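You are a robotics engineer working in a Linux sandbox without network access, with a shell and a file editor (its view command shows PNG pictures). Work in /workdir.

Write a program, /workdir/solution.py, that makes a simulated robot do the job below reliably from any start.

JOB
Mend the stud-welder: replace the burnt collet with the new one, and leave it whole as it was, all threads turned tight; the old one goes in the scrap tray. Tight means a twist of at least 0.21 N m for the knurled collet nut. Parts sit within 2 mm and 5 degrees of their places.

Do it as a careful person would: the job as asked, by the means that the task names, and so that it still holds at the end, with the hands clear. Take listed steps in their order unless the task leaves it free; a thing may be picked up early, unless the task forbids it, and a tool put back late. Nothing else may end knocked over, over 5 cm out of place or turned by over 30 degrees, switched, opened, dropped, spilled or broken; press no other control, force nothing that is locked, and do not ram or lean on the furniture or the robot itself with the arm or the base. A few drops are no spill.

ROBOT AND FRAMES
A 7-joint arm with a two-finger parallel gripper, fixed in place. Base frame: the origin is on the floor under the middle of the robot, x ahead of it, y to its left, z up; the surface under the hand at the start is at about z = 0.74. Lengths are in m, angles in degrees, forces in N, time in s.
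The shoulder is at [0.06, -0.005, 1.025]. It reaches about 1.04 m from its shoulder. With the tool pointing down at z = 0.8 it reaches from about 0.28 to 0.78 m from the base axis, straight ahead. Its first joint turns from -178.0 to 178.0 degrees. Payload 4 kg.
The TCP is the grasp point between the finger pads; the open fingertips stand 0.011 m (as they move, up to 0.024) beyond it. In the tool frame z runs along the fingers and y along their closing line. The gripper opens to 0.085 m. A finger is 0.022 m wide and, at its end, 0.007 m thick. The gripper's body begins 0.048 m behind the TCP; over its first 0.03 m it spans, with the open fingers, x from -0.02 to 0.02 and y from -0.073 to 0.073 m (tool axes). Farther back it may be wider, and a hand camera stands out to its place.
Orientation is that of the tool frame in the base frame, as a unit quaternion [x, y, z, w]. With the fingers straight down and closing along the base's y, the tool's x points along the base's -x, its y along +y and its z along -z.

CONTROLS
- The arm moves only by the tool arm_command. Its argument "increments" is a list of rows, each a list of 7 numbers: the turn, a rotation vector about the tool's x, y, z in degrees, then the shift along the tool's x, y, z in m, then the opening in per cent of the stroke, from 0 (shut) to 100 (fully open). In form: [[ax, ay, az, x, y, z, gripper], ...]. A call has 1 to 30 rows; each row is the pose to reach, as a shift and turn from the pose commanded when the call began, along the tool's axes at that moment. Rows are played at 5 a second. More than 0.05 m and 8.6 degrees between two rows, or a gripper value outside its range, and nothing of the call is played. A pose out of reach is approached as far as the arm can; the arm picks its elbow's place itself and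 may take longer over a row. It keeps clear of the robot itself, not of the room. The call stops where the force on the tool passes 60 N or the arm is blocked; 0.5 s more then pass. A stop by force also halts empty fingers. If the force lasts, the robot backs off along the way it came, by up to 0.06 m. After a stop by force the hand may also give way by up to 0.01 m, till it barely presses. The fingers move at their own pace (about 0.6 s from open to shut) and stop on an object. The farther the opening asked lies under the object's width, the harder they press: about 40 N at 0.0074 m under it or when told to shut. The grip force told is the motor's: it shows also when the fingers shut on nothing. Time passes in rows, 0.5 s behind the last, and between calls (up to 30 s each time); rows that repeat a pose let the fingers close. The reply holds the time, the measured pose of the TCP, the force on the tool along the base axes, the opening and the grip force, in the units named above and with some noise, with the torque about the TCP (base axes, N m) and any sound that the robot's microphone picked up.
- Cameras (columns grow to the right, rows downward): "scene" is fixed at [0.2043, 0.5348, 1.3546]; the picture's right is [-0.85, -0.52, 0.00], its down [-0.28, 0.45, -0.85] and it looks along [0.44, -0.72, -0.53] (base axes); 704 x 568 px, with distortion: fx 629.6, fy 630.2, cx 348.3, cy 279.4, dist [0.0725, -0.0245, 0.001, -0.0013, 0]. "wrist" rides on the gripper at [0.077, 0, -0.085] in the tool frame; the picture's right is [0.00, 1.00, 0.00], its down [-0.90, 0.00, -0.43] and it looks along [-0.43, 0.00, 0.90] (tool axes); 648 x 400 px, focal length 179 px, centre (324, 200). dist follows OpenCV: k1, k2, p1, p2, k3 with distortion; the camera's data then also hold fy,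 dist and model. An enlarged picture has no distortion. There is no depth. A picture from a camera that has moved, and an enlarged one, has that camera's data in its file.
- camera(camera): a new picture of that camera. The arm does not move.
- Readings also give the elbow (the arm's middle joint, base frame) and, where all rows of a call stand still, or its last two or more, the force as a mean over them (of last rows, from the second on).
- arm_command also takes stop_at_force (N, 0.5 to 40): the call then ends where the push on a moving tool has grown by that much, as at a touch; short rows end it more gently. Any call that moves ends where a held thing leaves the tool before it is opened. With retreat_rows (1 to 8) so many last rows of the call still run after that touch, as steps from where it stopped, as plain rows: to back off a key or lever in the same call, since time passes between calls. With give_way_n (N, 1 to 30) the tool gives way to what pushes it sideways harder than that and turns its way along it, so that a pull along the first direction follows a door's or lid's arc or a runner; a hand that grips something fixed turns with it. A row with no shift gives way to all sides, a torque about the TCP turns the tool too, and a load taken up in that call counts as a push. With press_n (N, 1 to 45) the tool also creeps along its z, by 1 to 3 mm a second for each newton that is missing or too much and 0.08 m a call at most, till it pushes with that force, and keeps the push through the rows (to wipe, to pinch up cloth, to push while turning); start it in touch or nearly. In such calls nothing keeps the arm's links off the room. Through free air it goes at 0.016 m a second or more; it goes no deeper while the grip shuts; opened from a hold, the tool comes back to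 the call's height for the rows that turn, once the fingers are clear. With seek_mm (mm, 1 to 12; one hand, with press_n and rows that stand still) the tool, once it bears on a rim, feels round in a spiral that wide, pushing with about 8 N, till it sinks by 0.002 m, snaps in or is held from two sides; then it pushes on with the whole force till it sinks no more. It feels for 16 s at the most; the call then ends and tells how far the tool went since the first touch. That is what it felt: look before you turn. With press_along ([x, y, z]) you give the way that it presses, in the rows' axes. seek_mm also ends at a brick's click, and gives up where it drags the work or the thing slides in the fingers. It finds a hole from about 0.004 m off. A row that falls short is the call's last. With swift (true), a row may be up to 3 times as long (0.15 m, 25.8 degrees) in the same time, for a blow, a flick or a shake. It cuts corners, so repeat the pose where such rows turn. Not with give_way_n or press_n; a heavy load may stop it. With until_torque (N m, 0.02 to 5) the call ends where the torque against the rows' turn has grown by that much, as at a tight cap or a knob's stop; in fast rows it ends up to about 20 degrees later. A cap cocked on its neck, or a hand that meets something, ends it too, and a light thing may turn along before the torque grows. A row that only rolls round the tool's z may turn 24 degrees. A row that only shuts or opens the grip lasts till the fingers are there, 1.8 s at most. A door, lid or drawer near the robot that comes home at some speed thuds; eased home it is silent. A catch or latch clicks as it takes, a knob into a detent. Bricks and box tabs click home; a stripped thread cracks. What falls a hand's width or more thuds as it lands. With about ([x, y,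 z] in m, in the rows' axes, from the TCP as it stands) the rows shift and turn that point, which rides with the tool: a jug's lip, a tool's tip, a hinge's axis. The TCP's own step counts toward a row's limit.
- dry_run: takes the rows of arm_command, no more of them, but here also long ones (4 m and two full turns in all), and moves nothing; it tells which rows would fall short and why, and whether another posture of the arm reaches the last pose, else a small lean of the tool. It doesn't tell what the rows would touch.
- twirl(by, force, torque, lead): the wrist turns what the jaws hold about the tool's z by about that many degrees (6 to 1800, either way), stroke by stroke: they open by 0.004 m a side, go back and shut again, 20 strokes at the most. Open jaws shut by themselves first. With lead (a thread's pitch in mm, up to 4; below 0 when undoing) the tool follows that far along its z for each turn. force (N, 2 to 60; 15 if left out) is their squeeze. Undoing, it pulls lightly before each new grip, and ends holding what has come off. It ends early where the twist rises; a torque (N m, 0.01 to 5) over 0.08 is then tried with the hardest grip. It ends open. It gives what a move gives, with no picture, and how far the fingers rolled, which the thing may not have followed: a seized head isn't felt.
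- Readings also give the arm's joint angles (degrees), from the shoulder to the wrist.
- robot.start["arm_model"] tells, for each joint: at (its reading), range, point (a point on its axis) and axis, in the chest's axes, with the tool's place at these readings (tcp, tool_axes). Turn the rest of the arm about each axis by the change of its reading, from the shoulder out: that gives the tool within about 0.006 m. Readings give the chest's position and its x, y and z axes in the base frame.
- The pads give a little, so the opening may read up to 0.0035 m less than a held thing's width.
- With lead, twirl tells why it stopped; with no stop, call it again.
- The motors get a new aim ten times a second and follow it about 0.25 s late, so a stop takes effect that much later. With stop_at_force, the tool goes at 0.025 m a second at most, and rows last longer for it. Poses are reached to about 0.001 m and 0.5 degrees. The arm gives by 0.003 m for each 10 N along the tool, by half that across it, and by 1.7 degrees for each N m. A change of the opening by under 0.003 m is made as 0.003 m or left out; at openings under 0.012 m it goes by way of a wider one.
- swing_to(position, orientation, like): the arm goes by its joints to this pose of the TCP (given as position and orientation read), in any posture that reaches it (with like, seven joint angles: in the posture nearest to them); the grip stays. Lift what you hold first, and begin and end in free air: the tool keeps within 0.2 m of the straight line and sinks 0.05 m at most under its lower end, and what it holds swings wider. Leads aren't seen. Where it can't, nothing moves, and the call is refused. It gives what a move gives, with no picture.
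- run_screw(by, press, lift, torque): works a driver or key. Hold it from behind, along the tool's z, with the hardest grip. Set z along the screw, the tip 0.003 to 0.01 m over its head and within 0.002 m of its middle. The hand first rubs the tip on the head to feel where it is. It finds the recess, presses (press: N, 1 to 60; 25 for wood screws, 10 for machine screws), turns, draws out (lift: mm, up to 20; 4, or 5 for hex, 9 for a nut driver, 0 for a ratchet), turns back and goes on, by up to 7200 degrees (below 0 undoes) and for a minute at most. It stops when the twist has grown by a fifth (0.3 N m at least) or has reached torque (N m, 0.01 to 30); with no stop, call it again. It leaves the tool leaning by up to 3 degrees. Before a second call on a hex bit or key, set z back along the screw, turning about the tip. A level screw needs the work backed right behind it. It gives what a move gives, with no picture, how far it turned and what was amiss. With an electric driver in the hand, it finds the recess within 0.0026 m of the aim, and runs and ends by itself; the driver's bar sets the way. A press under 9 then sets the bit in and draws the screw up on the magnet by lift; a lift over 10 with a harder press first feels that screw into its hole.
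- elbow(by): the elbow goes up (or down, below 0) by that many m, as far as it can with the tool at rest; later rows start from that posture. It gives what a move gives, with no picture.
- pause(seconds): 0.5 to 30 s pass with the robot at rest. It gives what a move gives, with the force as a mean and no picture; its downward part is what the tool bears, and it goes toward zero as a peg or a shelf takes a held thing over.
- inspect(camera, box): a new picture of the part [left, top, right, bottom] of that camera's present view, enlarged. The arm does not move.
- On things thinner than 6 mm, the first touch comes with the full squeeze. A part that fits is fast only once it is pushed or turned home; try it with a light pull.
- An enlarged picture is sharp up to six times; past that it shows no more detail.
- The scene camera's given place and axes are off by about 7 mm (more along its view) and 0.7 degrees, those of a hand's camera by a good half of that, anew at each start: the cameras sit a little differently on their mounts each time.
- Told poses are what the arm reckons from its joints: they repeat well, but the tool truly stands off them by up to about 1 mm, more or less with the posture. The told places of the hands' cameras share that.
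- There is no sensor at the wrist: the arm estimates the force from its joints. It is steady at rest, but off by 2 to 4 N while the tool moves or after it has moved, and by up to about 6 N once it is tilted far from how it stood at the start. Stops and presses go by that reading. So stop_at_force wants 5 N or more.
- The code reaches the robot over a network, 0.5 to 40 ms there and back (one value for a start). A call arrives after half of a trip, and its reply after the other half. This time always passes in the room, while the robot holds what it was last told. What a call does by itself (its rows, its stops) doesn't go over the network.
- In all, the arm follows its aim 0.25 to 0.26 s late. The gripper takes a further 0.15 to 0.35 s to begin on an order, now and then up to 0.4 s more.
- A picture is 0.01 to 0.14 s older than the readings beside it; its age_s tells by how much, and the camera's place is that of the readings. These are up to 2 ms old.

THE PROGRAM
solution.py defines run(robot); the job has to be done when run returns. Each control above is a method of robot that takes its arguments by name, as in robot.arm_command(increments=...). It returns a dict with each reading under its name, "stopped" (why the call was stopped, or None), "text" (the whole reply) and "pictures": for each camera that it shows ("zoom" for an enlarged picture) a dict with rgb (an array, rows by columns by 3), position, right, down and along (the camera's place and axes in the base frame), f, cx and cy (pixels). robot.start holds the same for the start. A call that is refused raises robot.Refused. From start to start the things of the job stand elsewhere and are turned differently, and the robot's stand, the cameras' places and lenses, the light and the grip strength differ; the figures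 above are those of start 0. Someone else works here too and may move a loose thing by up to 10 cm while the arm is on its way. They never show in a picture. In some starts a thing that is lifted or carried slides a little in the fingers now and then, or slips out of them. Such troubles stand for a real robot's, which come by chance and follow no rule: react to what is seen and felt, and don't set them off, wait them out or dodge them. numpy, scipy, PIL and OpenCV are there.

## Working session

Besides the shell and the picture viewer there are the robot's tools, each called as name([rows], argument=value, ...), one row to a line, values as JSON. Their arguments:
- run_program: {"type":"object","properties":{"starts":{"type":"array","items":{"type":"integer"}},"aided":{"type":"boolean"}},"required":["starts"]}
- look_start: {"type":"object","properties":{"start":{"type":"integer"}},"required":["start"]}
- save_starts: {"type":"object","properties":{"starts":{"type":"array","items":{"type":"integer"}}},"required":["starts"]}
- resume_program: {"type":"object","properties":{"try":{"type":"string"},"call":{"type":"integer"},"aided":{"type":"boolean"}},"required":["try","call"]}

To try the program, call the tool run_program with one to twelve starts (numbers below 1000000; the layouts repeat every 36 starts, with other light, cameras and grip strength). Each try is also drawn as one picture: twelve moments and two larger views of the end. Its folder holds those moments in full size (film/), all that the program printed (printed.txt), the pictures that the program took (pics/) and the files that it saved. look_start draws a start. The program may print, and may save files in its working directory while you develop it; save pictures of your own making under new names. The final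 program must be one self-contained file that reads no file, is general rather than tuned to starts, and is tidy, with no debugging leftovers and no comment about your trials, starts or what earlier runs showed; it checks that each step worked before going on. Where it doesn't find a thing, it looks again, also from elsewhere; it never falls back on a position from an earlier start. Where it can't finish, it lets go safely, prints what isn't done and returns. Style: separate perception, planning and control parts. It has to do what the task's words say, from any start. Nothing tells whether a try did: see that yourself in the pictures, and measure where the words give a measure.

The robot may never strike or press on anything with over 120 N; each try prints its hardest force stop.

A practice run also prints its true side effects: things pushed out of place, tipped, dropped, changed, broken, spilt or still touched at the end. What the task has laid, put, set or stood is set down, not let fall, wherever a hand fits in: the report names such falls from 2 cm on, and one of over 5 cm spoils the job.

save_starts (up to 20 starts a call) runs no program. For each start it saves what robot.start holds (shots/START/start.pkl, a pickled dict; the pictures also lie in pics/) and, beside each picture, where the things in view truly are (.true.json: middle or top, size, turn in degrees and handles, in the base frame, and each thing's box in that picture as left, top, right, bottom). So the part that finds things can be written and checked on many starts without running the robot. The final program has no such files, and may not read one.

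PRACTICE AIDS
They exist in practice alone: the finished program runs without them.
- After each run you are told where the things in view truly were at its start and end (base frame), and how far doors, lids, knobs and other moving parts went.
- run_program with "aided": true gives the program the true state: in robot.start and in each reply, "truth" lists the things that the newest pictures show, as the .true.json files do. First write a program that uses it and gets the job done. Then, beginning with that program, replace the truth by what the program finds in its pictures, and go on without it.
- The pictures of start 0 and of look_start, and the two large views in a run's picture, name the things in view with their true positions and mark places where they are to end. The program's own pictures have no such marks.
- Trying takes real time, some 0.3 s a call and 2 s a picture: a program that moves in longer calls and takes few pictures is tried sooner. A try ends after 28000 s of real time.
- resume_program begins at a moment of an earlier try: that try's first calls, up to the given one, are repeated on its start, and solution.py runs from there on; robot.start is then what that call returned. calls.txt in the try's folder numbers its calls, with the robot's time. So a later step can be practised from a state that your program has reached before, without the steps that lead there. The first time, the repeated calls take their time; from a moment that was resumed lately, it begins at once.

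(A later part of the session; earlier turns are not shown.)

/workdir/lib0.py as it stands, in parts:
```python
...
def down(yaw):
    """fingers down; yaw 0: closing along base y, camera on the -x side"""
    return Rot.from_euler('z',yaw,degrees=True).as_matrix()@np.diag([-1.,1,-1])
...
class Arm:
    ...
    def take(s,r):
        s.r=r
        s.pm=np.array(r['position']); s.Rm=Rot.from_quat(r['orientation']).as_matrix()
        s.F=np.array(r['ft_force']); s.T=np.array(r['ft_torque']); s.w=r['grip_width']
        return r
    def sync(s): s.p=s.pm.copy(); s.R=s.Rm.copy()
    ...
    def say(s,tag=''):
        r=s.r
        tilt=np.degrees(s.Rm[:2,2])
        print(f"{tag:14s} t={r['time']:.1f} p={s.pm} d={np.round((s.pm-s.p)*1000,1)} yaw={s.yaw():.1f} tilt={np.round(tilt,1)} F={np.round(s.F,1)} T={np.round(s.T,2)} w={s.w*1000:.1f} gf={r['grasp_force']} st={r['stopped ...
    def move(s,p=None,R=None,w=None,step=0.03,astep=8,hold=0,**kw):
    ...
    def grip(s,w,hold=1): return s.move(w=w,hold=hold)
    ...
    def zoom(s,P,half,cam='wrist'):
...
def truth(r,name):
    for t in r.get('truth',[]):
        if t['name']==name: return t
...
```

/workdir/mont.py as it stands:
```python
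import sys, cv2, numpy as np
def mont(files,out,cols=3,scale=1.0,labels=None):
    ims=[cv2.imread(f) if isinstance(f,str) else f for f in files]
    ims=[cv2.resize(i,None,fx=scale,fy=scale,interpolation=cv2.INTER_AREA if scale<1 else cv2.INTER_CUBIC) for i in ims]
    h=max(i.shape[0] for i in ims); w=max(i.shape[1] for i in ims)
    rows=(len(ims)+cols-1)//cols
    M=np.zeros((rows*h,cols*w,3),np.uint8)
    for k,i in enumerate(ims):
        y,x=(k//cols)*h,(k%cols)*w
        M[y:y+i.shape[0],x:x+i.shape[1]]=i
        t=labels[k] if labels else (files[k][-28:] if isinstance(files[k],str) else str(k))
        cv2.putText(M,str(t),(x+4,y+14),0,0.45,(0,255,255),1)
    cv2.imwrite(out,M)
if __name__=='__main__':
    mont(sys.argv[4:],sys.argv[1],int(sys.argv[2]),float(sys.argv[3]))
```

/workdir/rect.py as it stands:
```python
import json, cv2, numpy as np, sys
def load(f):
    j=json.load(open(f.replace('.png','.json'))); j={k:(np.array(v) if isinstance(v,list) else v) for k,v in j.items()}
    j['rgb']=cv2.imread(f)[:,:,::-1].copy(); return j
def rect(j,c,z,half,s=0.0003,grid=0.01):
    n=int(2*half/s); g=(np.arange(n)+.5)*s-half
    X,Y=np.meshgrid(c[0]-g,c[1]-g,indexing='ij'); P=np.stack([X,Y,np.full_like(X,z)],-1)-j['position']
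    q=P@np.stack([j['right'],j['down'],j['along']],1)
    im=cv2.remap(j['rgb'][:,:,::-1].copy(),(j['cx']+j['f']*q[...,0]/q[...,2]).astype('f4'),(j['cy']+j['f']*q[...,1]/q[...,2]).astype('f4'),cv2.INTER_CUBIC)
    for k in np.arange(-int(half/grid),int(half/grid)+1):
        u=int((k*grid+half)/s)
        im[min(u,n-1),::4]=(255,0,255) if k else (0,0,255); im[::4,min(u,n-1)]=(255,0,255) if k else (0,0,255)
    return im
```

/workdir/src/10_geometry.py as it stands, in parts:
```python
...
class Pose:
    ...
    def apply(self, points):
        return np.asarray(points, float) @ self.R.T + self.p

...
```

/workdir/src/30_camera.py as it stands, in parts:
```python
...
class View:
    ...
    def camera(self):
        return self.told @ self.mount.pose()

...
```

```bash
cd /workdir; cat src/30_camera.py; cat dev.py ba.py dims1.py
```

```text
# ======================================================================================================
# Perception
# ======================================================================================================

class Mount:
    """How far the hand's camera truly sits from its told place: shift and turn (rad) along its own axes."""
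    SPREAD = np.array([3 * MM] * 3 + [0.007] * 3)

    def __init__(self):
        self.offset = np.zeros(6)

    def pose(self):
        return Pose(self.offset[:3], Rotation.from_rotvec(self.offset[3:]).as_matrix())


class View:
    """A picture as a pinhole camera takes it, with the bodies (the hand) that stand in its way."""

    def __init__(self, picture, mount=None, screens=()):
        axes = np.column_stack([picture["right"], picture["down"], picture["along"]])
        self.told = Pose(picture["position"], Rotation.from_matrix(axes).as_matrix())
        self.mount, self.screens = mount or Mount(), list(screens)
        self.f, self.centre = float(picture["f"]), np.array([picture["cx"], picture["cy"]], float)
        rgb = np.ascontiguousarray(picture["rgb"])
        if picture.get("dist") is not None:
            (cx, cy), f = self.centre, self.f
            lens = np.array([[f, 0, cx], [0, picture.get("fy", f), cy], [0, 0, 1]])
            pinhole = np.array([[f, 0, cx], [0, f, cy], [0, 0, 1]])
            rgb = cv2.undistort(rgb, lens, np.array(picture["dist"], float), None, pinhole)
        self.rgb = rgb.astype(np.float32)
        self.size = np.array(rgb.shape[1::-1])
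        self._cache = {}

    @property
    def camera(self):
        return self.told @ self.mount.pose()

    def project(self, points):
        q = self.camera.undo(points)
        return self.centre - 0.5 + self.f * q[..., :2] / np.maximum(q[..., 2:], 1e-3)

    def on_level(self, pixels, z):
        """Where the rays through these pixels meet the level z."""
        camera = self.camera
        xy = (np.asarray(pixels, float) + 0.5 - self.centre) / self.f
        rays = np.concatenate([xy, np.ones_like(xy[..., :1])], -1) @ camera.R.T
        return camera.p + rays * (z - camera.p[2]) / np.minimum(rays[..., 2:], -0.02)

    def scale(self, point):
        """Pixels per metre at a point."""
        return self.f / max(self.camera.undo(point)[2], 1e-3)

    def contains(self, pixels, margin=0):
        return np.all((pixels >= margin) & (pixels <= self.size - 1 - margin), axis=-1)

    def blurred(self, sigma):
        if ("blur", sigma) not in self._cache:
            self._cache["blur", sigma] = cv2.GaussianBlur(self.rgb, (0, 0), sigma)
        return self._cache["blur", sigma]

    def silhouette(self, bodies, grow=0):
        mask = np.zeros(self.size[::-1], np.uint8)
        for body in bodies:
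            for hull in body.hulls():
                if self.camera.undo(hull)[:, 2].min() > 0.004:
                    pixels = np.round(np.clip(self.project(hull), -4000, 4000) * 4).astype(np.int32)
                    cv2.fillConvexPoly(mask, cv2.convexHull(pixels), 1, shift=2)
        if grow:
            mask = cv2.dilate(mask, cv2.getStructuringElement(cv2.MORPH_ELLIPSE, (2 * grow + 1, 2 * grow + 1)))
        return mask > 0


def sample(image, pixels):
    pixels = np.asarray(pixels, np.float32)
    grid = pixels.reshape(len(pixels), -1, 2)
    values = cv2.remap(image, grid, None, cv2.INTER_LINEAR, borderMode=cv2.BORDER_REPLICATE)
    return values.reshape(pixels.shape[:-1] + image.shape[2:])


# ---- fitting shapes to the edges in pictures ---------------------------------------------------------

def visible_edges(view, body, others=(), spacing_px=4.0):
    """Points on the edges of a body that the view can see, their pixels, and the edges' normals there."""
    eye = view.camera.p
    spacing = spacing_px / view.scale(body.pose.p)
    edges = [edge for solid in body.shape for edge in solid.outline(body.pose.undo(eye), spacing)]
    points = body.pose.apply(np.vstack([p for p, _ in edges]))
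    tangents = np.vstack([t for _, t in edges]) @ body.pose.R.T
    keep = view.contains(view.project(points), 3)
    for screen in (body, *others, *view.screens):
        keep[keep] = ~screen.hides(points[keep], eye, 0.1 * MM)
    points, tangents = points[keep], tangents[keep]
    pixels = view.project(points)
    along = view.project(points + 1e-5 * tangents) - pixels
    along /= np.maximum(np.linalg.norm(along, axis=1, keepdims=True), 1e-12)
    return points, pixels, np.stack([-along[:, 1], along[:, 0]], 1)


def edge_offsets(view, pixels, normals, reach):
    """For each edge point: how many pixels off along its normal the picture's edge lies, and how clear it is (0..1)."""
    steps = np.arange(-reach - 1.0, reach + 1.01, 0.5)
    tangents = np.stack([normals[:, 1], -normals[:, 0]], 1)
    line = pixels[:, None] + steps[None, :, None] * normals[:, None]
    profile = np.mean([sample(view.blurred(0.8), line + side * tangents[:, None]) for side in (-1.5, 0, 1.5)], axis=0)
    slope = np.linalg.norm(profile[:, 2:] - profile[:, :-2], axis=2) / (1 + profile[:, 1:-1].mean(axis=2) / 100)
    left, middle, right = slope[:, :-2], slope[:, 1:-1], slope[:, 2:]
    steps = steps[2:-2]
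    merit = np.where((middle >= left) & (middle > right), np.sqrt(middle) * np.exp(-0.5 * (steps / (0.7 * reach)) ** 2), 0)
    rows, best = np.arange(len(pixels)), merit.argmax(axis=1)
    left, middle, right = left[rows, best], middle[rows, best], right[rows, best]
    fine = np.clip(0.25 * (right - left) / np.maximum(2 * middle - left - right, 1e-6), -0.25, 0.25)
    return steps[best] + fine, np.where(merit[rows, best] > 0, np.clip((middle - 1.0) / 3.0, 0, 1), 0)


@dataclass
class Fit:
    pose: Pose
    support: float      # the share of the visible edge that the pictures bear out


def fit_edges(views, body, spread, axes=np.eye(3), others=(), mount=None, reaches=(6, 4, 3, 2, 2)):
    """Moves a body till its edges lie on those of the pictures. spread tells how far it is likely to be off along
    and about the axes (m and rad; 0 holds it fast). With mount, the camera's offset is fitted as well."""
    spread = np.concatenate([spread, Mount.SPREAD if mount else np.zeros(6)])
    free = spread > 0
    state = np.concatenate([np.zeros(6), mount.offset if mount else np.zeros(6)])
    pose, support = body.pose, 0.0
    for reach in reaches:
        rows, offsets, clarity = [], [], []
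        for view in views:
            points, pixels, normals = visible_edges(view, Body(body.shape, pose), others)
            if len(points) == 0:
                continue
            camera = view.camera
            q = camera.undo(points)
            gain = view.f / q[:, 2:] * np.column_stack([normals, -np.sum(normals * q[:, :2], 1) / q[:, 2]])
            world = gain @ camera.R.T
            rows.append(np.hstack([world @ axes, np.cross(points - pose.p, world) @ axes, -gain, -np.cross(q, gain)]))
            offset, clear = edge_offsets(view, pixels, normals, reach)
            offsets.append(offset)
            clarity.append(clear)
        if sum(len(r) for r in rows) < 20:
            return Fit(body.pose, 0.0)
        J, offsets, clarity = np.vstack(rows)[:, free], np.concatenate(offsets), np.concatenate(clarity)
        step = np.zeros(free.sum())
        for _ in range(4):
            weights = 0.25 * clarity / (1 + ((offsets - J @ step) / (0.3 * reach)) ** 2)
            prior = spread[free] ** -2.0
            step = np.linalg.solve(J.T @ (J * weights[:, None]) + np.diag(prior),
                                   J.T @ (weights * offsets) - prior * state[free])
        state[free] += step
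        pose = Pose(body.pose.p + axes @ state[:3], Rotation.from_rotvec(axes @ state[3:6]).as_matrix() @ body.pose.R)
        if mount:
            mount.offset = state[6:].copy()
        support = float(np.mean(clarity * np.exp(-0.5 * ((offsets - J @ step) / 1.2) ** 2)))
    return Fit(pose, support)


def edge_strength(view, pixels, normals, sigma):
    """How strongly the picture changes along the normals, and not across them, at these pixels (0..1)."""
    if ("tensor", sigma) not in view._cache:
        image = np.log(view.blurred(sigma) + 40)
        gx, gy = (cv2.Sobel(image, -1, dx, 1 - dx, ksize=3) * (sigma / 8) for dx in (1, 0))
        view._cache["tensor", sigma] = np.dstack([(gx * gx).sum(2), (gx * gy).sum(2), (gy * gy).sum(2)])
    xx, xy, yy = np.moveaxis(sample(view._cache["tensor", sigma], pixels), -1, 0)
    nx, ny = normals[..., 0], normals[..., 1]
    across = np.maximum(nx * nx * xx + 2 * nx * ny * xy + ny * ny * yy, 0)
    aligned = across / (xx + yy + 1e-9)
    return np.tanh(np.sqrt(across) / 0.08) * aligned ** 4 * view.contains(pixels)


def slide_to_edges(view, body, shifts, others=(), sigma=1.5):
    """The shift, of those given, at which a body's edges match the picture best, and how well."""
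    points, _, normals = visible_edges(view, body, others, spacing_px=7.0)
    if len(points) < 10:
        return np.zeros(3), 0.0
    scores = edge_strength(view, view.project(points[None] + shifts[:, None]), normals[None], sigma).mean(axis=1)
    return shifts[scores.argmax()], float(scores.max())


def level_shifts(view, point, radius):
    steps = np.arange(-radius, radius + 1e-9, max(2.0 / view.scale(point), radius / 20))
    x, y = np.meshgrid(steps, steps)
    return np.stack([x.ravel(), y.ravel(), np.zeros(x.size)], 1)


import glob, json, cv2, numpy as np
from rect import load
from mont import mont
def src(*pat):
    fs=sorted(f for p in pat for f in glob.glob(f'/workdir/src/{p}*.py'))
    return ''.join(open(f).read() for f in fs)
def overlay(g,view,bodies,others=(),crop=None,zoom=1):
    im=view.rgb[:,:,::-1].astype(np.uint8).copy(); im=cv2.resize(im,None,fx=zoom,fy=zoom,interpolation=cv2.INTER_CUBIC)
    for b in bodies:
        p,px,n=g['visible_edges'](view,b,others)
        for u in px: cv2.circle(im,tuple(np.round((u+.5)*zoom-.5).astype(int)),0 if zoom==1 else 1,(255,0,255),-1)
    return im
np.set_printoptions(precision=2,suppress=True,linewidth=200)
from dev import *
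exec(src('00','10','30'))
def ba(params,sig,obs,its=(4,3,2,2,2),verbose=True):
    """obs: list of (view, fn(params)->(Body, others, mountoffset), keys)"""
    p0=dict(params); keys=[k for k in params if sig.get(k,0)>0]
    def allpts(v,fn,p,sp=None):
        b,oth,mo=fn(p); v.mount.offset=np.array(mo); eye=v.camera.p
        sp=sp or 4/v.scale(b.pose.p)
        ed=[e for s in b.shape for e in s.outline(b.pose.undo(eye),sp)]
        return b.pose.apply(np.vstack([a for a,_ in ed])),np.vstack([t for _,t in ed])@b.pose.R.T,b,oth,sp
    for reach in its:
        A=[];bb=[];C=[]
        for v,fn in obs:
            P,T,b,oth,sp=allpts(v,fn,params); px=v.project(P); keep=v.contains(px,3)
            for s in (b,*oth,*v.screens): keep[keep]=~s.hides(P[keep],v.camera.p,1e-4)
            al=v.project(P+1e-5*T)-px; al/=np.linalg.norm(al,axis=1,keepdims=True); n=np.stack([-al[:,1],al[:,0]],1)
            o,c=edge_offsets(v,px[keep],n[keep],reach)
            class Spy(dict):
                used=set()
                def __getitem__(s,k): s.used.add(k); return dict.__getitem__(s,k)
            Spy.used=set(); fn(Spy(params)); J=np.zeros((keep.sum(),len(keys)))
            for i,k in enumerate(keys):
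                if k not in Spy.used: continue
                for e in (1e-5,-1e-5):
                    q=dict(params); q[k]+=e; P2=allpts(v,fn,q,sp)[0]
                    if len(P2)==len(P): J[:,i]=np.sum((v.project(P2)-px)*n,1)[keep]/e; break
            allpts(v,fn,params); A.append(J); bb.append(o); C.append(c)
        A=np.vstack(A); bb=np.concatenate(bb); C=np.concatenate(C); x=np.zeros(len(keys))
        pr=np.array([sig[k]**-2. for k in keys]); st=np.array([params[k]-p0[k] for k in keys])
        for _ in range(5):
            w=.25*C/(1+((bb-A@x)/(.3*reach))**2); x=np.linalg.solve(A.T@(A*w[:,None])+np.diag(pr),A.T@(w*bb)-pr*st)
        for k,d in zip(keys,x): params[k]+=d
    print('support',np.mean(C*np.exp(-.5*((bb-A@x)/1.2)**2)).round(2))
    return params
def show(p,keys): print({k:round(float(p[k]),2) for k in keys})
def mo(p,s): return [p[f'm{s}_{i}']*(MM if i<3 else np.pi/180) for i in range(6)]
from ba import *
import pickle
def shape(d):
    base=[Slab(d['bx'],d['by'],0,d['bz'],edges='t')]+[Round(d['wr'],5,d['wz'],at=(sx*d['wx'],sy*d['wy']),edges='t') for sx in(-1,1) for sy in (-1,1)]
    base+=[Slab(d['lx'],d['ly'],0,d['lz'],at=(d['lc'],0),edges='t'),Round(38,6,20,edges=''),Round(30,20,62,edges=''),Slab(36,126,62,72,edges='')]
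    z=122.3
    foot=[Slab(d['fx'],d['fy'],z,z+d['fz'],corner=d['fc']),Round(d['sr'],z+d['fz'],z+d['sz'],bore=d['sb'],edges='tsh')]+[Round(d['hr'],z+5,z+d['fz']+.01,at=(0,s*d['hy']),edges='t') for s in(-1,1)]
    return base+foot
d={'bx': 119.39, 'by': 149.88, 'bz': 5, 'wr': 7.07, 'wz': 6.92, 'wx': 46.55, 'wy': 60.7, 'lx': 12.43, 'ly': 86.35, 'lc': -51.65,'lz':6, 'fx': 38.12, 'fy': 128.0, 'fz': 9.8, 'fc': 8.08, 'sr': 14.88, 'sb': 10.99, 'hr': 4.25, 'hy': 52.08,'sz':27}
dk=list(d); sig={k:1 for k in d}; sig['fy']=0.02
cal=pickle.load(open('cal.pkl','rb')); obs=[]
for s,(m,p,R) in cal.items():
    for i in range(6): d[f'm{s}_{i}']=m[i]/(MM if i<3 else np.pi/180); sig[f'm{s}_{i}']=3
    fs=sorted(glob.glob(f'runs/017_start{s}/pics/*zoom.png'))[:6]
    if s==0: fs+=[f'runs/004_start0/pics/{k}_zoom.png' for k in ('002','004','009')]
    d[f'a{s}']=bearing(R[:,0]); sig[f'a{s}']=1
    for a,b in zip('xy',p): d[f'{a}{s}']=b*1000; sig[f'{a}{s}']=2
    for k,f in enumerate(fs):
        for a in 'xyz': d[f'{a}{s}_{k}']=0; sig[f'{a}{s}_{k}']=0.05
        obs.append((View(load(f),Mount()),lambda p,s=s,k=k:(Body(shape(p),Pose([(p[f'x{s}']+p[f'x{s}_{k}'])*MM,(p[f'y{s}']+p[f'y{s}_{k}'])*MM,.74+p[f'z{s}_{k}']*MM],turn('z',p[f'a{s}']))),[],mo(p,s))))
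d=ba(d,sig,obs,(3,3,2,2,2,2)); show(d,dk)
for s in cal: show(d,[f'x{s}',f'y{s}',f'a{s}']+[f'm{s}_{i}' for i in range(6)]); print('   ',np.array([[d[f'{a}{s}_{k}'] for a in 'xyz'] for k in range(9 if s==0 else 6)]).ravel())
pickle.dump(d,open('cal2.pkl','wb'))
v,fn=obs[8]; b,o,m=fn(d); v.mount.offset=np.array(m); cv2.imwrite('v/a.png',overlay(globals(),v,[b],zoom=2))
```

```bash
cd /workdir; cat lib0.py e8.py; cat mont.py rect.py
```

```text
import numpy as np, cv2, time
from scipy.spatial.transform import Rotation as Rot
np.set_printoptions(precision=4, suppress=True, linewidth=160)
def down(yaw):
    """fingers down; yaw 0: closing along base y, camera on the -x side"""
    return Rot.from_euler('z',yaw,degrees=True).as_matrix()@np.diag([-1.,1,-1])
def pct(w): return float(np.clip(w/0.085*100,0,100))
class Arm:
    def __init__(s,robot):
        s.robot=robot; s.take(robot.start); s.sync(); s.g=pct(s.w)
    def take(s,r):
        s.r=r
        s.pm=np.array(r['position']); s.Rm=Rot.from_quat(r['orientation']).as_matrix()
        s.F=np.array(r['ft_force']); s.T=np.array(r['ft_torque']); s.w=r['grip_width']
        return r
    def sync(s): s.p=s.pm.copy(); s.R=s.Rm.copy()
    def yaw(s): return np.degrees(np.arctan2(-s.Rm[1,0],-s.Rm[0,0]))
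    def say(s,tag=''):
        r=s.r
        tilt=np.degrees(s.Rm[:2,2])
        print(f"{tag:14s} t={r['time']:.1f} p={s.pm} d={np.round((s.pm-s.p)*1000,1)} yaw={s.yaw():.1f} tilt={np.round(tilt,1)} F={np.round(s.F,1)} T={np.round(s.T,2)} w={s.w*1000:.1f} gf={r['grasp_force']} st={r['stopped']}")
    def move(s,p=None,R=None,w=None,step=0.03,astep=8,hold=0,**kw):
        p=s.p if p is None else np.array(p,float); R=s.R if R is None else R
        if w is not None: s.g=pct(w)
        rv=Rot.from_matrix(s.R.T@R).as_rotvec(degrees=True)
        n=max(1,int(np.ceil(np.linalg.norm(p-s.p)/step-1e-9)),int(np.ceil(np.linalg.norm(rv)/astep-1e-9)))
        p0,R0=s.p.copy(),s.R.copy()
        poses=[(p0+(p-p0)*k/n,R0@Rot.from_rotvec(rv*k/n,degrees=True).as_matrix()) for k in range(1,n+1)]
        poses+=[poses[-1]]*hold
        for i in range(0,len(poses),30):
            ch=poses[i:i+30]
            rows=[[*Rot.from_matrix(s.R.T@Rk).as_rotvec(degrees=True),*(s.R.T@(pk-s.p)),s.g] for pk,Rk in ch]
            r=s.take(s.robot.arm_command(increments=[[float(v) for v in x] for x in rows],**kw))
            if r['stopped']: s.sync(); break
            s.p,s.R=ch[-1]
        return r
    def grip(s,w,hold=1): return s.move(w=w,hold=hold)
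    def pause(s,t=0.5): return s.take(s.robot.pause(seconds=t))
    def zoom(s,P,half,cam='wrist'):
        c=s.robot.start['pictures'][cam] if 'pictures' in s.robot.start and cam in s.robot.start['pictures'] else None
        if cam=='wrist':
            pos=s.pm+s.Rm@np.array([0.077,0,-0.085]); ax=[s.Rm@np.array(v) for v in ([0,1,0],[-.9034,0,-.4288],[-.4288,0,.9034])]
            f,cx,cy,W,H=(c['f'] if c else 179),324,200,648,400
        else:
            pos=c['position']; ax=[c['right'],c['down'],c['along']]; f,cx,cy=c['f'],c['cx'],c['cy']; H,W=c['rgb'].shape[:2]
        q=np.array([a@(np.array(P)-pos) for a in ax]); u,v=cx+f*q[0]/q[2],cy+f*q[1]/q[2]
        h=f*half/q[2]; hw=h*W/H
        box=[int(max(0,u-hw)),int(max(0,v-h)),int(min(W,u+hw)),int(min(H,v+h))]
        r=s.robot.inspect(camera=cam,box=box); s.zr=r
        return r['pictures']['zoom']
def truth(r,name):
    for t in r.get('truth',[]):
        if t['name']==name: return t
def tsay(r):
    for t in r.get('truth',[]): print('     ',t['name'],t.get('centre',t.get('top')),t.get('yaw'),t.get('tilt'))
class Lost(Exception): pass
Z=lambda z:np.array([0,0,z])
def run(robot):
    a=Arm(robot)
    t=truth(robot.start,'gun foot'); W=np.array([*t['centre'][:2],0]); psi=t['yaw']+90
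    def loc(x,y): return W+Rot.from_euler('z',psi,degrees=True).apply([x,y,0])
    az=np.degrees(np.arctan2(W[1],W[0]-0.06)); Y=psi+90
    a.take(robot.swing_to(position=[0.45,-0.15,1.05],orientation=list(Rot.from_matrix(down(Y)).as_quat()),like=[-20,20,0,80,0,80,-90])); a.p=np.array([0.45,-0.15,1.05]); a.R=down(Y); a.move(W+Z(0.945))
    ref={}
    def see(name):
        r=robot.camera(camera='wrist'); t=truth(r,name)
        if t is None: r=robot.camera(camera='scene'); t=truth(r,name)
        return t
    def inhand(name,tag):
        t=see(name)
        if t is None: print('  !',name,tag,'unseen'); return None
        d=a.Rm.T@(np.array(t['centre'])-a.pm)
        if tag=='grasp': ref[name]=d; ref['l']=d
        elif np.linalg.norm(d-ref['l'])>0.0016: ref['l']=d; print('  !',name,tag,'t=%.0f'%a.r['time'],'shift',np.round((d-ref[name])*1000,1),'tilt',t['tilt'],t['centre'],'w',a.w,)
        return d
    def mv(*ar,**kw):
        r=a.move(*ar,**kw)
        if r['stopped'] and 'stop_at_force' not in kw: print('  ! stop',r['stopped'][:45],a.pm,r['time'],r['grip_width'],[l for l in r['text'].split('\n') if 'sound' in l or 'heard' in l])
    def pick(name,dz,wo,wg,last=None):
        for k in range(3):
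            t=see(name); c=np.array(t['centre'])
            if last is not None and np.linalg.norm(c[:2]-last[:2])>0.003: print('  ! moved',name,last,c,t['tilt'],'t=%.0f'%a.r['time'])
            if t['tilt']>10: raise StopIteration
            if np.linalg.norm(c[:2]-a.p[:2])<0.003: break
            last=c; mv([*c[:2],0.93],w=wo)
        mv([*c[:2],c[2]+dz+0.03],w=wo); mv([*c[:2],c[2]+dz],step=0.01,stop_at_force=8); a.grip(wg,1); inhand(name,'grasp')
        mv(a.p+Z(0.03),step=0.004); mv([*a.p[:2],0.945]); inhand(name,'lifted')
    def place(name,P,z):
        mv([*P[:2],0.945]); d=inhand(name,'carried')
        if d is None or abs(np.linalg.norm(d-ref[name]))>0.025: raise Lost
        off=a.Rm@d if np.linalg.norm(d-ref[name])>0.0016 else np.zeros(3)
        mv([P[0]-off[0],P[1]-off[1],z+0.02]); inhand(name,'lowered')
        mv(a.p-Z(0.03),step=0.002,stop_at_force=7)
        if abs(a.pm[2]-z)>0.002: print('  ! height',name,round((a.pm[2]-z)*1000,1))
    def transfer(name,dz,wo,wg,P,z,last=None,held=False):
        for k in range(3):
            try:
                if not held: pick(name,dz,wo,wg,last)
                held=False; place(name,P,z); return
            except Lost:
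                a.pause(2); t=see(name); print('  ! landed',t and (t['centre'],t['tilt'],t['yaw'])); last=None
                if t is None or t['tilt']>10: raise StopIteration
        raise StopIteration
    def free(wo): a.grip(wo,0); mv([*a.p[:2],0.93])
    try:
        C=np.array(truth(robot.start,'new collet')['centre'])
        spots=[]
        for c in [(-0.19,-0.17),(-0.16,0.0),(-0.26,0.0),(-0.26,0.12),(-0.16,0.12),(-0.3,-0.17)]:
            if np.linalg.norm(loc(*c)[:2]-C[:2])>0.1: spots.append(loc(*c))
        transfer('gun foot',0.010,0.06,0,spots[0],0.764); free(0.06)
        mv(W+Z(0.93)); transfer('white spatter guard',0.0165,0.06,0,spots[1],0.7645); free(0.06)
        mv(W+Z(0.93),w=0.042); mv(W+Z(0.852),down(Y),step=0.02); z=0.852
        for i in range(12):
            mv(R=down(Y-50),astep=20); a.grip(0.02,0); z+=0.0015*100/360; mv(W+Z(z),down(Y+50),astep=8)
            if i<11: a.grip(0.04,0)
        n='knurled collet nut'; inhand(n,'grasp'); mv(a.p+Z(0.05),step=0.004); mv(W+Z(0.945),down(Y)); inhand(n,'lifted'); transfer(n,0.0175,0.05,0,spots[2],0.7675,held=True); free(0.05)
        mv(W+Z(0.93))
        try: transfer('burnt collet',0.027,0.04,0,loc(0,0.39),0.798); free(0.04)
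        except StopIteration: pass
        if np.hypot(C[0]-0.06,C[1])>0.70: print('far')
        else: mv([*C[:2],0.93]); transfer('new collet',0.027,0.04,0,W,0.872,C); free(0.04)
        mv(spots[2]+Z(0.93)); transfer(n,0.0175,0.05,0,W,0.857,spots[2]); z=0.855
        for i in range(16):
            a.grip(0.04,0); mv(W+Z(z),down(Y+50)); z-=0.0004; r=a.take(robot.twirl(by=100,force=20,torque=0.35,lead=1.5)); a.sync()
            if r['stopped']: print('  seat',i,r['stopped'][-20:],r['fingers rolled'],round(a.yaw()-Y),see(n)['yaw']-psi+90,see(n)['centre'][2]); break
        mv(W+Z(0.86),down(Y)); mv(W+Z(0.93)); mv(spots[1]+Z(0.93)); n='white spatter guard'; transfer(n,0.0165,0.06,0,W,0.8575,spots[1]); free(0.06)
        mv(spots[0]+Z(0.93)); n='gun foot'; transfer(n,0.010,0.06,0,W,0.886,spots[0]); free(0.06)
        mv(W+Z(0.95))
    except StopIteration:
        a.pause(2); robot.camera(camera='scene'); print('gave up')
import sys, cv2, numpy as np
def mont(files,out,cols=3,scale=1.0,labels=None):
    ims=[cv2.imread(f) if isinstance(f,str) else f for f in files]
    ims=[cv2.resize(i,None,fx=scale,fy=scale,interpolation=cv2.INTER_AREA if scale<1 else cv2.INTER_CUBIC) for i in ims]
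    h=max(i.shape[0] for i in ims); w=max(i.shape[1] for i in ims)
    rows=(len(ims)+cols-1)//cols
    M=np.zeros((rows*h,cols*w,3),np.uint8)
    for k,i in enumerate(ims):
        y,x=(k//cols)*h,(k%cols)*w
        M[y:y+i.shape[0],x:x+i.shape[1]]=i
        t=labels[k] if labels else (files[k][-28:] if isinstance(files[k],str) else str(k))
        cv2.putText(M,str(t),(x+4,y+14),0,0.45,(0,255,255),1)
    cv2.imwrite(out,M)
if __name__=='__main__':
    mont(sys.argv[4:],sys.argv[1],int(sys.argv[2]),float(sys.argv[3]))
import json, cv2, numpy as np, sys
def load(f):
    j=json.load(open(f.replace('.png','.json'))); j={k:(np.array(v) if isinstance(v,list) else v) for k,v in j.items()}
    j['rgb']=cv2.imread(f)[:,:,::-1].copy(); return j
def rect(j,c,z,half,s=0.0003,grid=0.01):
    n=int(2*half/s); g=(np.arange(n)+.5)*s-half
    X,Y=np.meshgrid(c[0]-g,c[1]-g,indexing='ij'); P=np.stack([X,Y,np.full_like(X,z)],-1)-j['position']
    q=P@np.stack([j['right'],j['down'],j['along']],1)
    im=cv2.remap(j['rgb'][:,:,::-1].copy(),(j['cx']+j['f']*q[...,0]/q[...,2]).astype('f4'),(j['cy']+j['f']*q[...,1]/q[...,2]).astype('f4'),cv2.INTER_CUBIC)
    for k in np.arange(-int(half/grid),int(half/grid)+1):
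        u=int((k*grid+half)/s)
        im[min(u,n-1),::4]=(255,0,255) if k else (0,0,255); im[::4,min(u,n-1)]=(255,0,255) if k else (0,0,255)
    return im
```

View /workdir/start0/pics/000_scene.png

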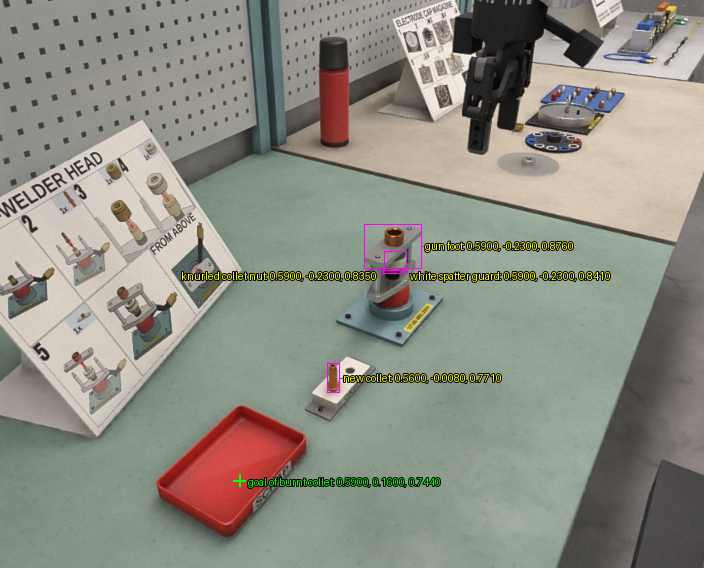

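```bash
cd /workdir; python3 mont.py v/a.png 4 0.62 runs/009_start0/pics/{149,156,166,171,176,189}_zoom.png runs/005_start0/pics/{005,016,020,032,035}_zoom.png runs/004_start0/pics/009_zoom.png; ls runs/018_start0/pics runs/017_start0/pics runs/009_start0/pics runs/005_start0/pics runs/004_start0/pics | grep -v json | tr '\n' ' '
```

```text
runs/004_start0/pics: 000_scene.png 000_wrist.png 002_zoom.png 004_zoom.png 005_wrist.png 009_zoom.png 010_scene.png 014_zoom.png 018_zoom.png  runs/005_start0/pics: 000_scene.png 000_wrist.png 005_zoom.png 016_zoom.png 020_zoom.png 032_zoom.png 035_zoom.png 036_scene.png  runs/009_start0/pics: 138_zoom.png 149_zoom.png 156_zoom.png 163_zoom.png 166_zoom.png 171_zoom.png 176_zoom.png 180_zoom.png 182_zoom.png 185_zoom.png 189_zoom.png  runs/017_start0/pics: 000_scene.png 000_wrist.png 002_wrist.png 005_zoom.png 007_zoom.png 010_zoom.png 012_zoom.png 014_zoom.png 017_zoom.png 019_zoom.png 020_wrist.png  runs/018_start0/pics: 000_scene.png 000_wrist.png 010_zoom.png 012_zoom.png 016_zoom.png 019_zoom.png 021_zoom.png 031_zoom.png 038_zoom.png 040_zoom.png 044_zoom.png 047_zoom.png 049_zoom.png 059_zoom.png 
```

View /workdir/v/a.png

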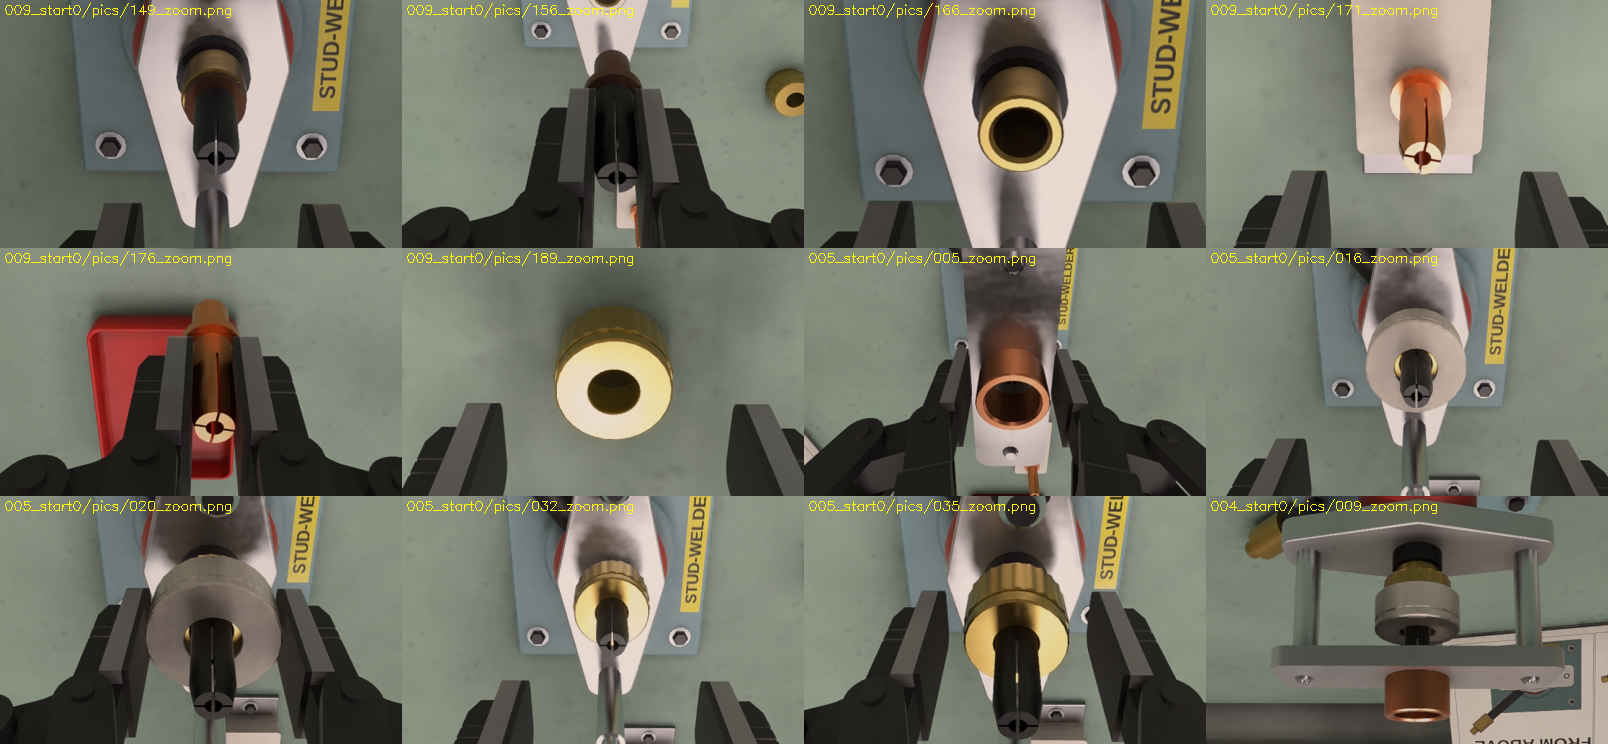

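```bash
cd /workdir; python3 mont.py v/a.png 4 0.62 runs/018_start0/pics/*_zoom.png; python3 mont.py v/b.png 3 0.8 runs/009_start0/pics/{138,163,180,182,185}_zoom.png runs/004_start0/pics/{014,018}_zoom.png runs/017_start0/pics/019_zoom.png runs/017_start3/pics/019_zoom.png; cat runs/009_start0/pics/171_zoom.json; cat runs/009_start0/calls.txt | sed -n '148,192p' | cut -c1-150
```

```text
{"position": [0.5601, -0.0843, 0.9238], "right": [-1.0, 0.0, 0.0039], "down": [0.0017, 0.9019, 0.4319], "along": [-0.0035, 0.4319, -0.9019], "f": 936.0, "cx": 329.2, "cy": 163.4, "age_s": 0.038}148 193.3 s arm_command
149 193.3 s inspect
150 199.8 s arm_command
151 199.8 s inspect
152 201.1 s arm_command
153 202.0 s arm_command
154 202.0 s inspect
155 203.9 s arm_command
156 205.4 s arm_command
157 205.4 s inspect
```

View /workdir/v/a.png

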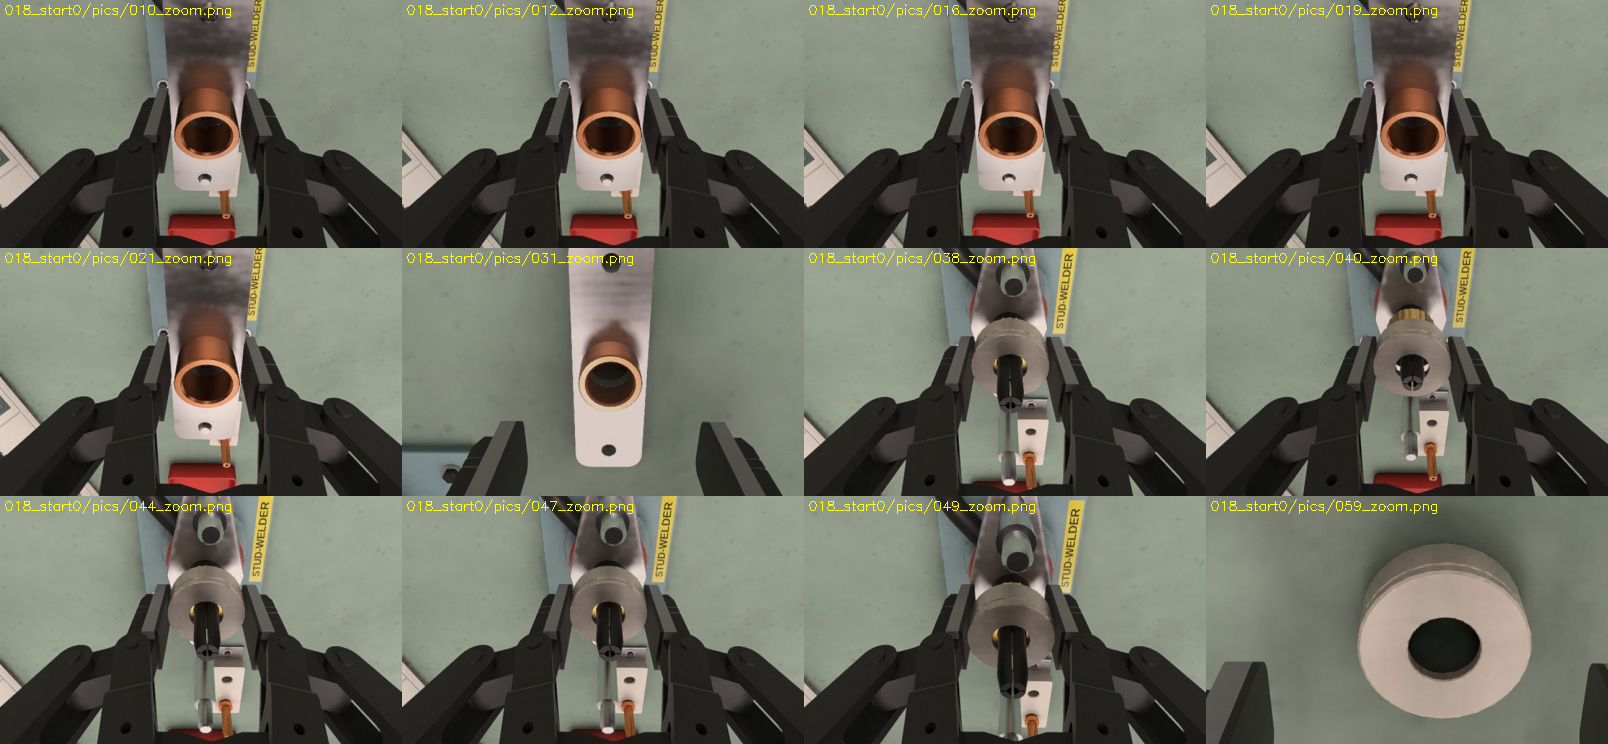

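View /workdir/v/b.png

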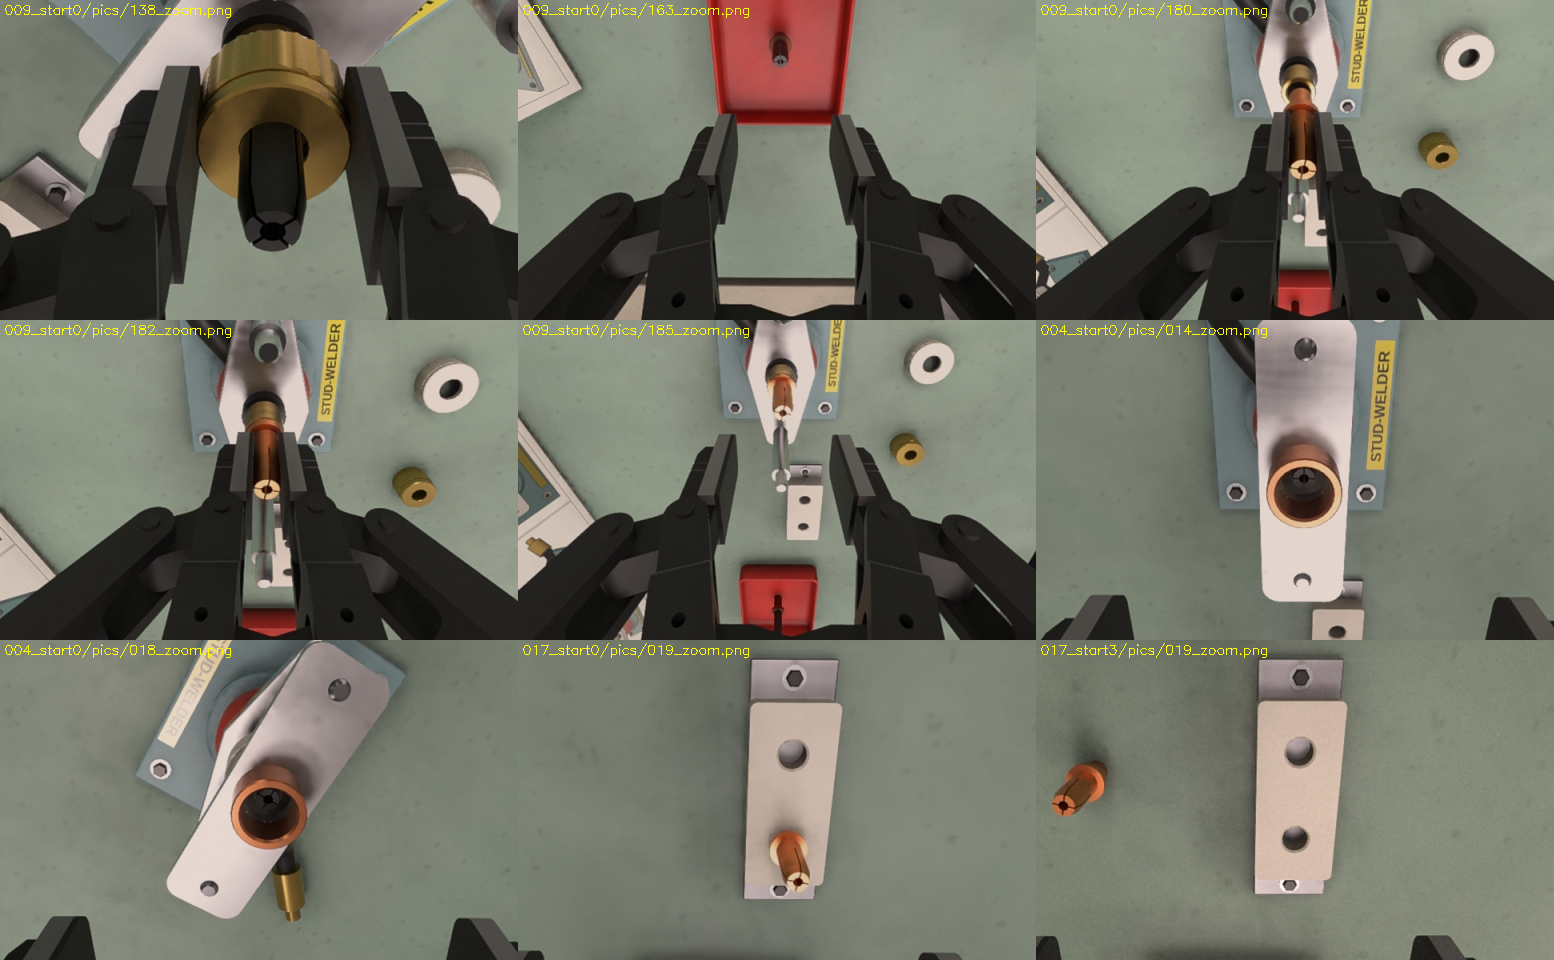

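```bash
cd /workdir; cat > e11.py <<'EOF'
import pickle
Z=lambda z:np.array([0,0,z])
def run(robot):
    a=Arm(robot); D=[]
    t=truth(robot.start,'gun foot'); W=np.array([*t['centre'][:2],0]); psi=t['yaw']+90; Y=psi+90
    def loc(x,y): return W+Rot.from_euler('z',psi,degrees=True).apply([x,y,0])
    a.take(robot.swing_to(position=[0.45,-0.15,1.05],orientation=list(Rot.from_matrix(down(Y)).as_quat()),like=[-20,20,0,80,0,80,-90])); a.p=np.array([0.45,-0.15,1.05]); a.R=down(Y)
    def snap(tag,P,half,cam='wrist'):
        z=a.zoom(P,half,cam); r=a.zr
        D.append(dict(tag=tag,pic=z,p=np.array(r['position']),R=Rot.from_quat(r['orientation']).as_matrix(),w=r['grip_width'],truth=r.get('truth')))
    def views(tag,P,z,half,yaws=(0,-60,90,180)):
        for d in yaws:
            R=down(Y+d); a.move([P[0],P[1],z]+R[:,0]*0.03,R,w=0.085,hold=1); snap(tag,P,half)
        a.move([P[0],P[1],z],down(Y))
    # the hand
    for yaw in (-90,0):
        a.move([0.45,0.1,1.0],down(Y+yaw+180 if yaw==-90 else Y+yaw-70+0),hold=1)
    for yaw in (110,20):
        a.move([0.45,0.1,1.0],down(yaw),hold=1)
        for w in ((0.085,0.06,0.04,0.012) if yaw==110 else (0.04,)):
            a.grip(w,2); snap('hand',a.pm+Z(0.06),0.13,'scene')
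            if yaw==110:
                r=robot.camera(camera='wrist'); D.append(dict(tag='handw',pic=r['pictures']['wrist'],p=a.pm,R=a.Rm,w=r['grip_width']))
    a.move(W+Z(0.95),down(Y))
    def pick(name,P,z,wo):
        a.move([*P[:2],0.93],w=wo); a.move([*P[:2],z+0.03]); a.move([*P[:2],z],step=0.01,stop_at_force=8); a.grip(0,1); lift(name)
    def lift(name):
        a.move(a.p+Z(0.03),step=0.004); a.move([*a.p[:2],0.945],hold=1); snap('held '+name,a.pm,0.04)
    def put(P,z,wo):
        a.move([*P[:2],0.945]); a.move([*P[:2],z+0.02]); a.move(a.p-Z(0.03),step=0.002,stop_at_force=7); a.say('put'); a.grip(wo,0); a.move([*a.p[:2],0.93])
    S=[loc(-0.19,-0.17),loc(-0.16,0),loc(-0.26,0),loc(-0.16,0.12)]
    views('stage4',W+Z(0.85),0.95,0.07)
    pick('foot',W,0.886,0.06); put(S[0],0.764,0.06); views('foot',S[0]+Z(0.75),0.85,0.07,(0,-60,90))
    a.move([*a.p[:2],0.93]); a.move(W+Z(0.93)); views('stage3',W+Z(0.84),0.93,0.06)
    pick('guard',W,0.8575,0.06); put(S[1],0.7645,0.06); views('guard',S[1]+Z(0.75),0.83,0.035,(0,180)); a.move([*a.p[:2],0.93])
    a.move(W+Z(0.93)); views('stage2',W+Z(0.84),0.93,0.04)
    a.move(W+Z(0.93),w=0.042); a.move(W+Z(0.852),down(Y),step=0.02); z=0.852
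    for i in range(13):
        a.move(R=down(Y-50),astep=20); a.grip(0.02,0); z+=0.0015*100/360*(i<11); a.move(W+Z(z),down(Y+50),astep=8)
        if i<12: a.grip(0.04,0)
    a.move(a.p+Z(0.05),step=0.004); a.move(W+Z(0.945),down(Y)); lift('nut'); put(S[2],0.7675,0.05); views('nut',S[2]+Z(0.75),0.83,0.035,(0,-60,180)); a.move([*a.p[:2],0.93])
    a.move(W+Z(0.93)); views('stage1',W+Z(0.84),0.93,0.04)
    pick('burnt',W,0.872,0.04); put(S[3],0.794,0.04); views('burnt',S[3]+Z(0.767),0.85,0.04,(0,-60,180)); a.move([*a.p[:2],0.93])
    a.move(W+Z(0.93)); views('stage0',W+Z(0.83),0.92,0.035)
    C=np.array(truth(robot.start,'new collet')['centre']); a.move([*C[:2],0.93]); views('new',C,0.86,0.04,(0,-60,180))
    pick('new',C,0.798,0.04); a.move(W+Z(0.945)); a.move(W+Z(0.895),hold=1); snap('over new',a.pm-Z(0.03),0.05); a.move(a.p-Z(0.04),step=0.002,stop_at_force=7); a.say('in')
    for n in (10,20):
        r=a.move(hold=8,press_n=n); a.sync(); a.say('press'); print(r.get('heard'),truth(robot.camera(camera='wrist'),'new collet')['centre'])
    a.grip(0.04,0); a.move(W+Z(0.93)); views('stage1n',W+Z(0.84),0.93,0.04,(0,90))
    pickle.dump(D,open('D.pkl','wb'))
EOF
cat lib0.py e11.py > solution.py
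```

```text
(no output)
```

run_program(starts=[0], aided=true)

```text
start 0: the program crashed; ended at 17 s after 6 calls; force stops 0; side effects: none; picture: runs/019_start0/film.png
truly, at the start (base frame, m): new collet middle [0.56, -0.008, 0.771], turned 169.0 degrees; white spatter guard middle [0.59, -0.23, 0.841], turned -90.0 degrees; knurled collet nut middle [0.59, -0.23, 0.835], turned -90.0 degrees; gun foot middle [0.59, -0.23, 0.876], turned -90.0 degrees; scrap top [0.59, 0.16, 0.744], turned -90.0 degrees
truly, at the end (base frame, m): new collet middle [0.56, -0.008, 0.771], turned 169.0 degrees; white spatter guard middle [0.59, -0.23, 0.841], turned -90.0 degrees; knurled collet nut middle [0.59, -0.23, 0.835], turned -90.0 degrees; gun foot middle [0.59, -0.23, 0.876], turned -90.0 degrees; scrap top [0.59, 0.16, 0.744], turned -90.0 degrees; scrap tray middle [0.59, 0.16, 0.752], turned -90.0 degrees
Traceback (most recent call last):
  File "solution.py", line 76, in run
    a.grip(w,2); snap('hand',a.pm+Z(0.06),0.13,'scene')
                 ~~~~^^^^^^^^^^^^^^^^^^^^^^^^^^^^^^^^^^
  File "solution.py", line 65, in snap
    D.append(dict(tag=tag,pic=z,p=np.array(r['position']),R=Rot.from_quat(r['orientation']).as_matrix(),w=r['grip_width'],truth=r.get('truth')))
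                                           ~^^^^^^^^^^^^
KeyError: 'position'
```

```bash
cd /workdir; sed -i "s/p=np.array(r\['position'\]),R=Rot.from_quat(r\['orientation'\]).as_matrix(),w=r\['grip_width'\],truth/p=a.pm,R=a.Rm,w=a.w,keys=list(r),truth/; s/p=a.pm,R=a.Rm,w=r\['grip_width'\]/p=a.pm,R=a.Rm,w=a.w,keys=list(r)/" e11.py; cat lib0.py e11.py > solution.py
```

```text
(no output)
```

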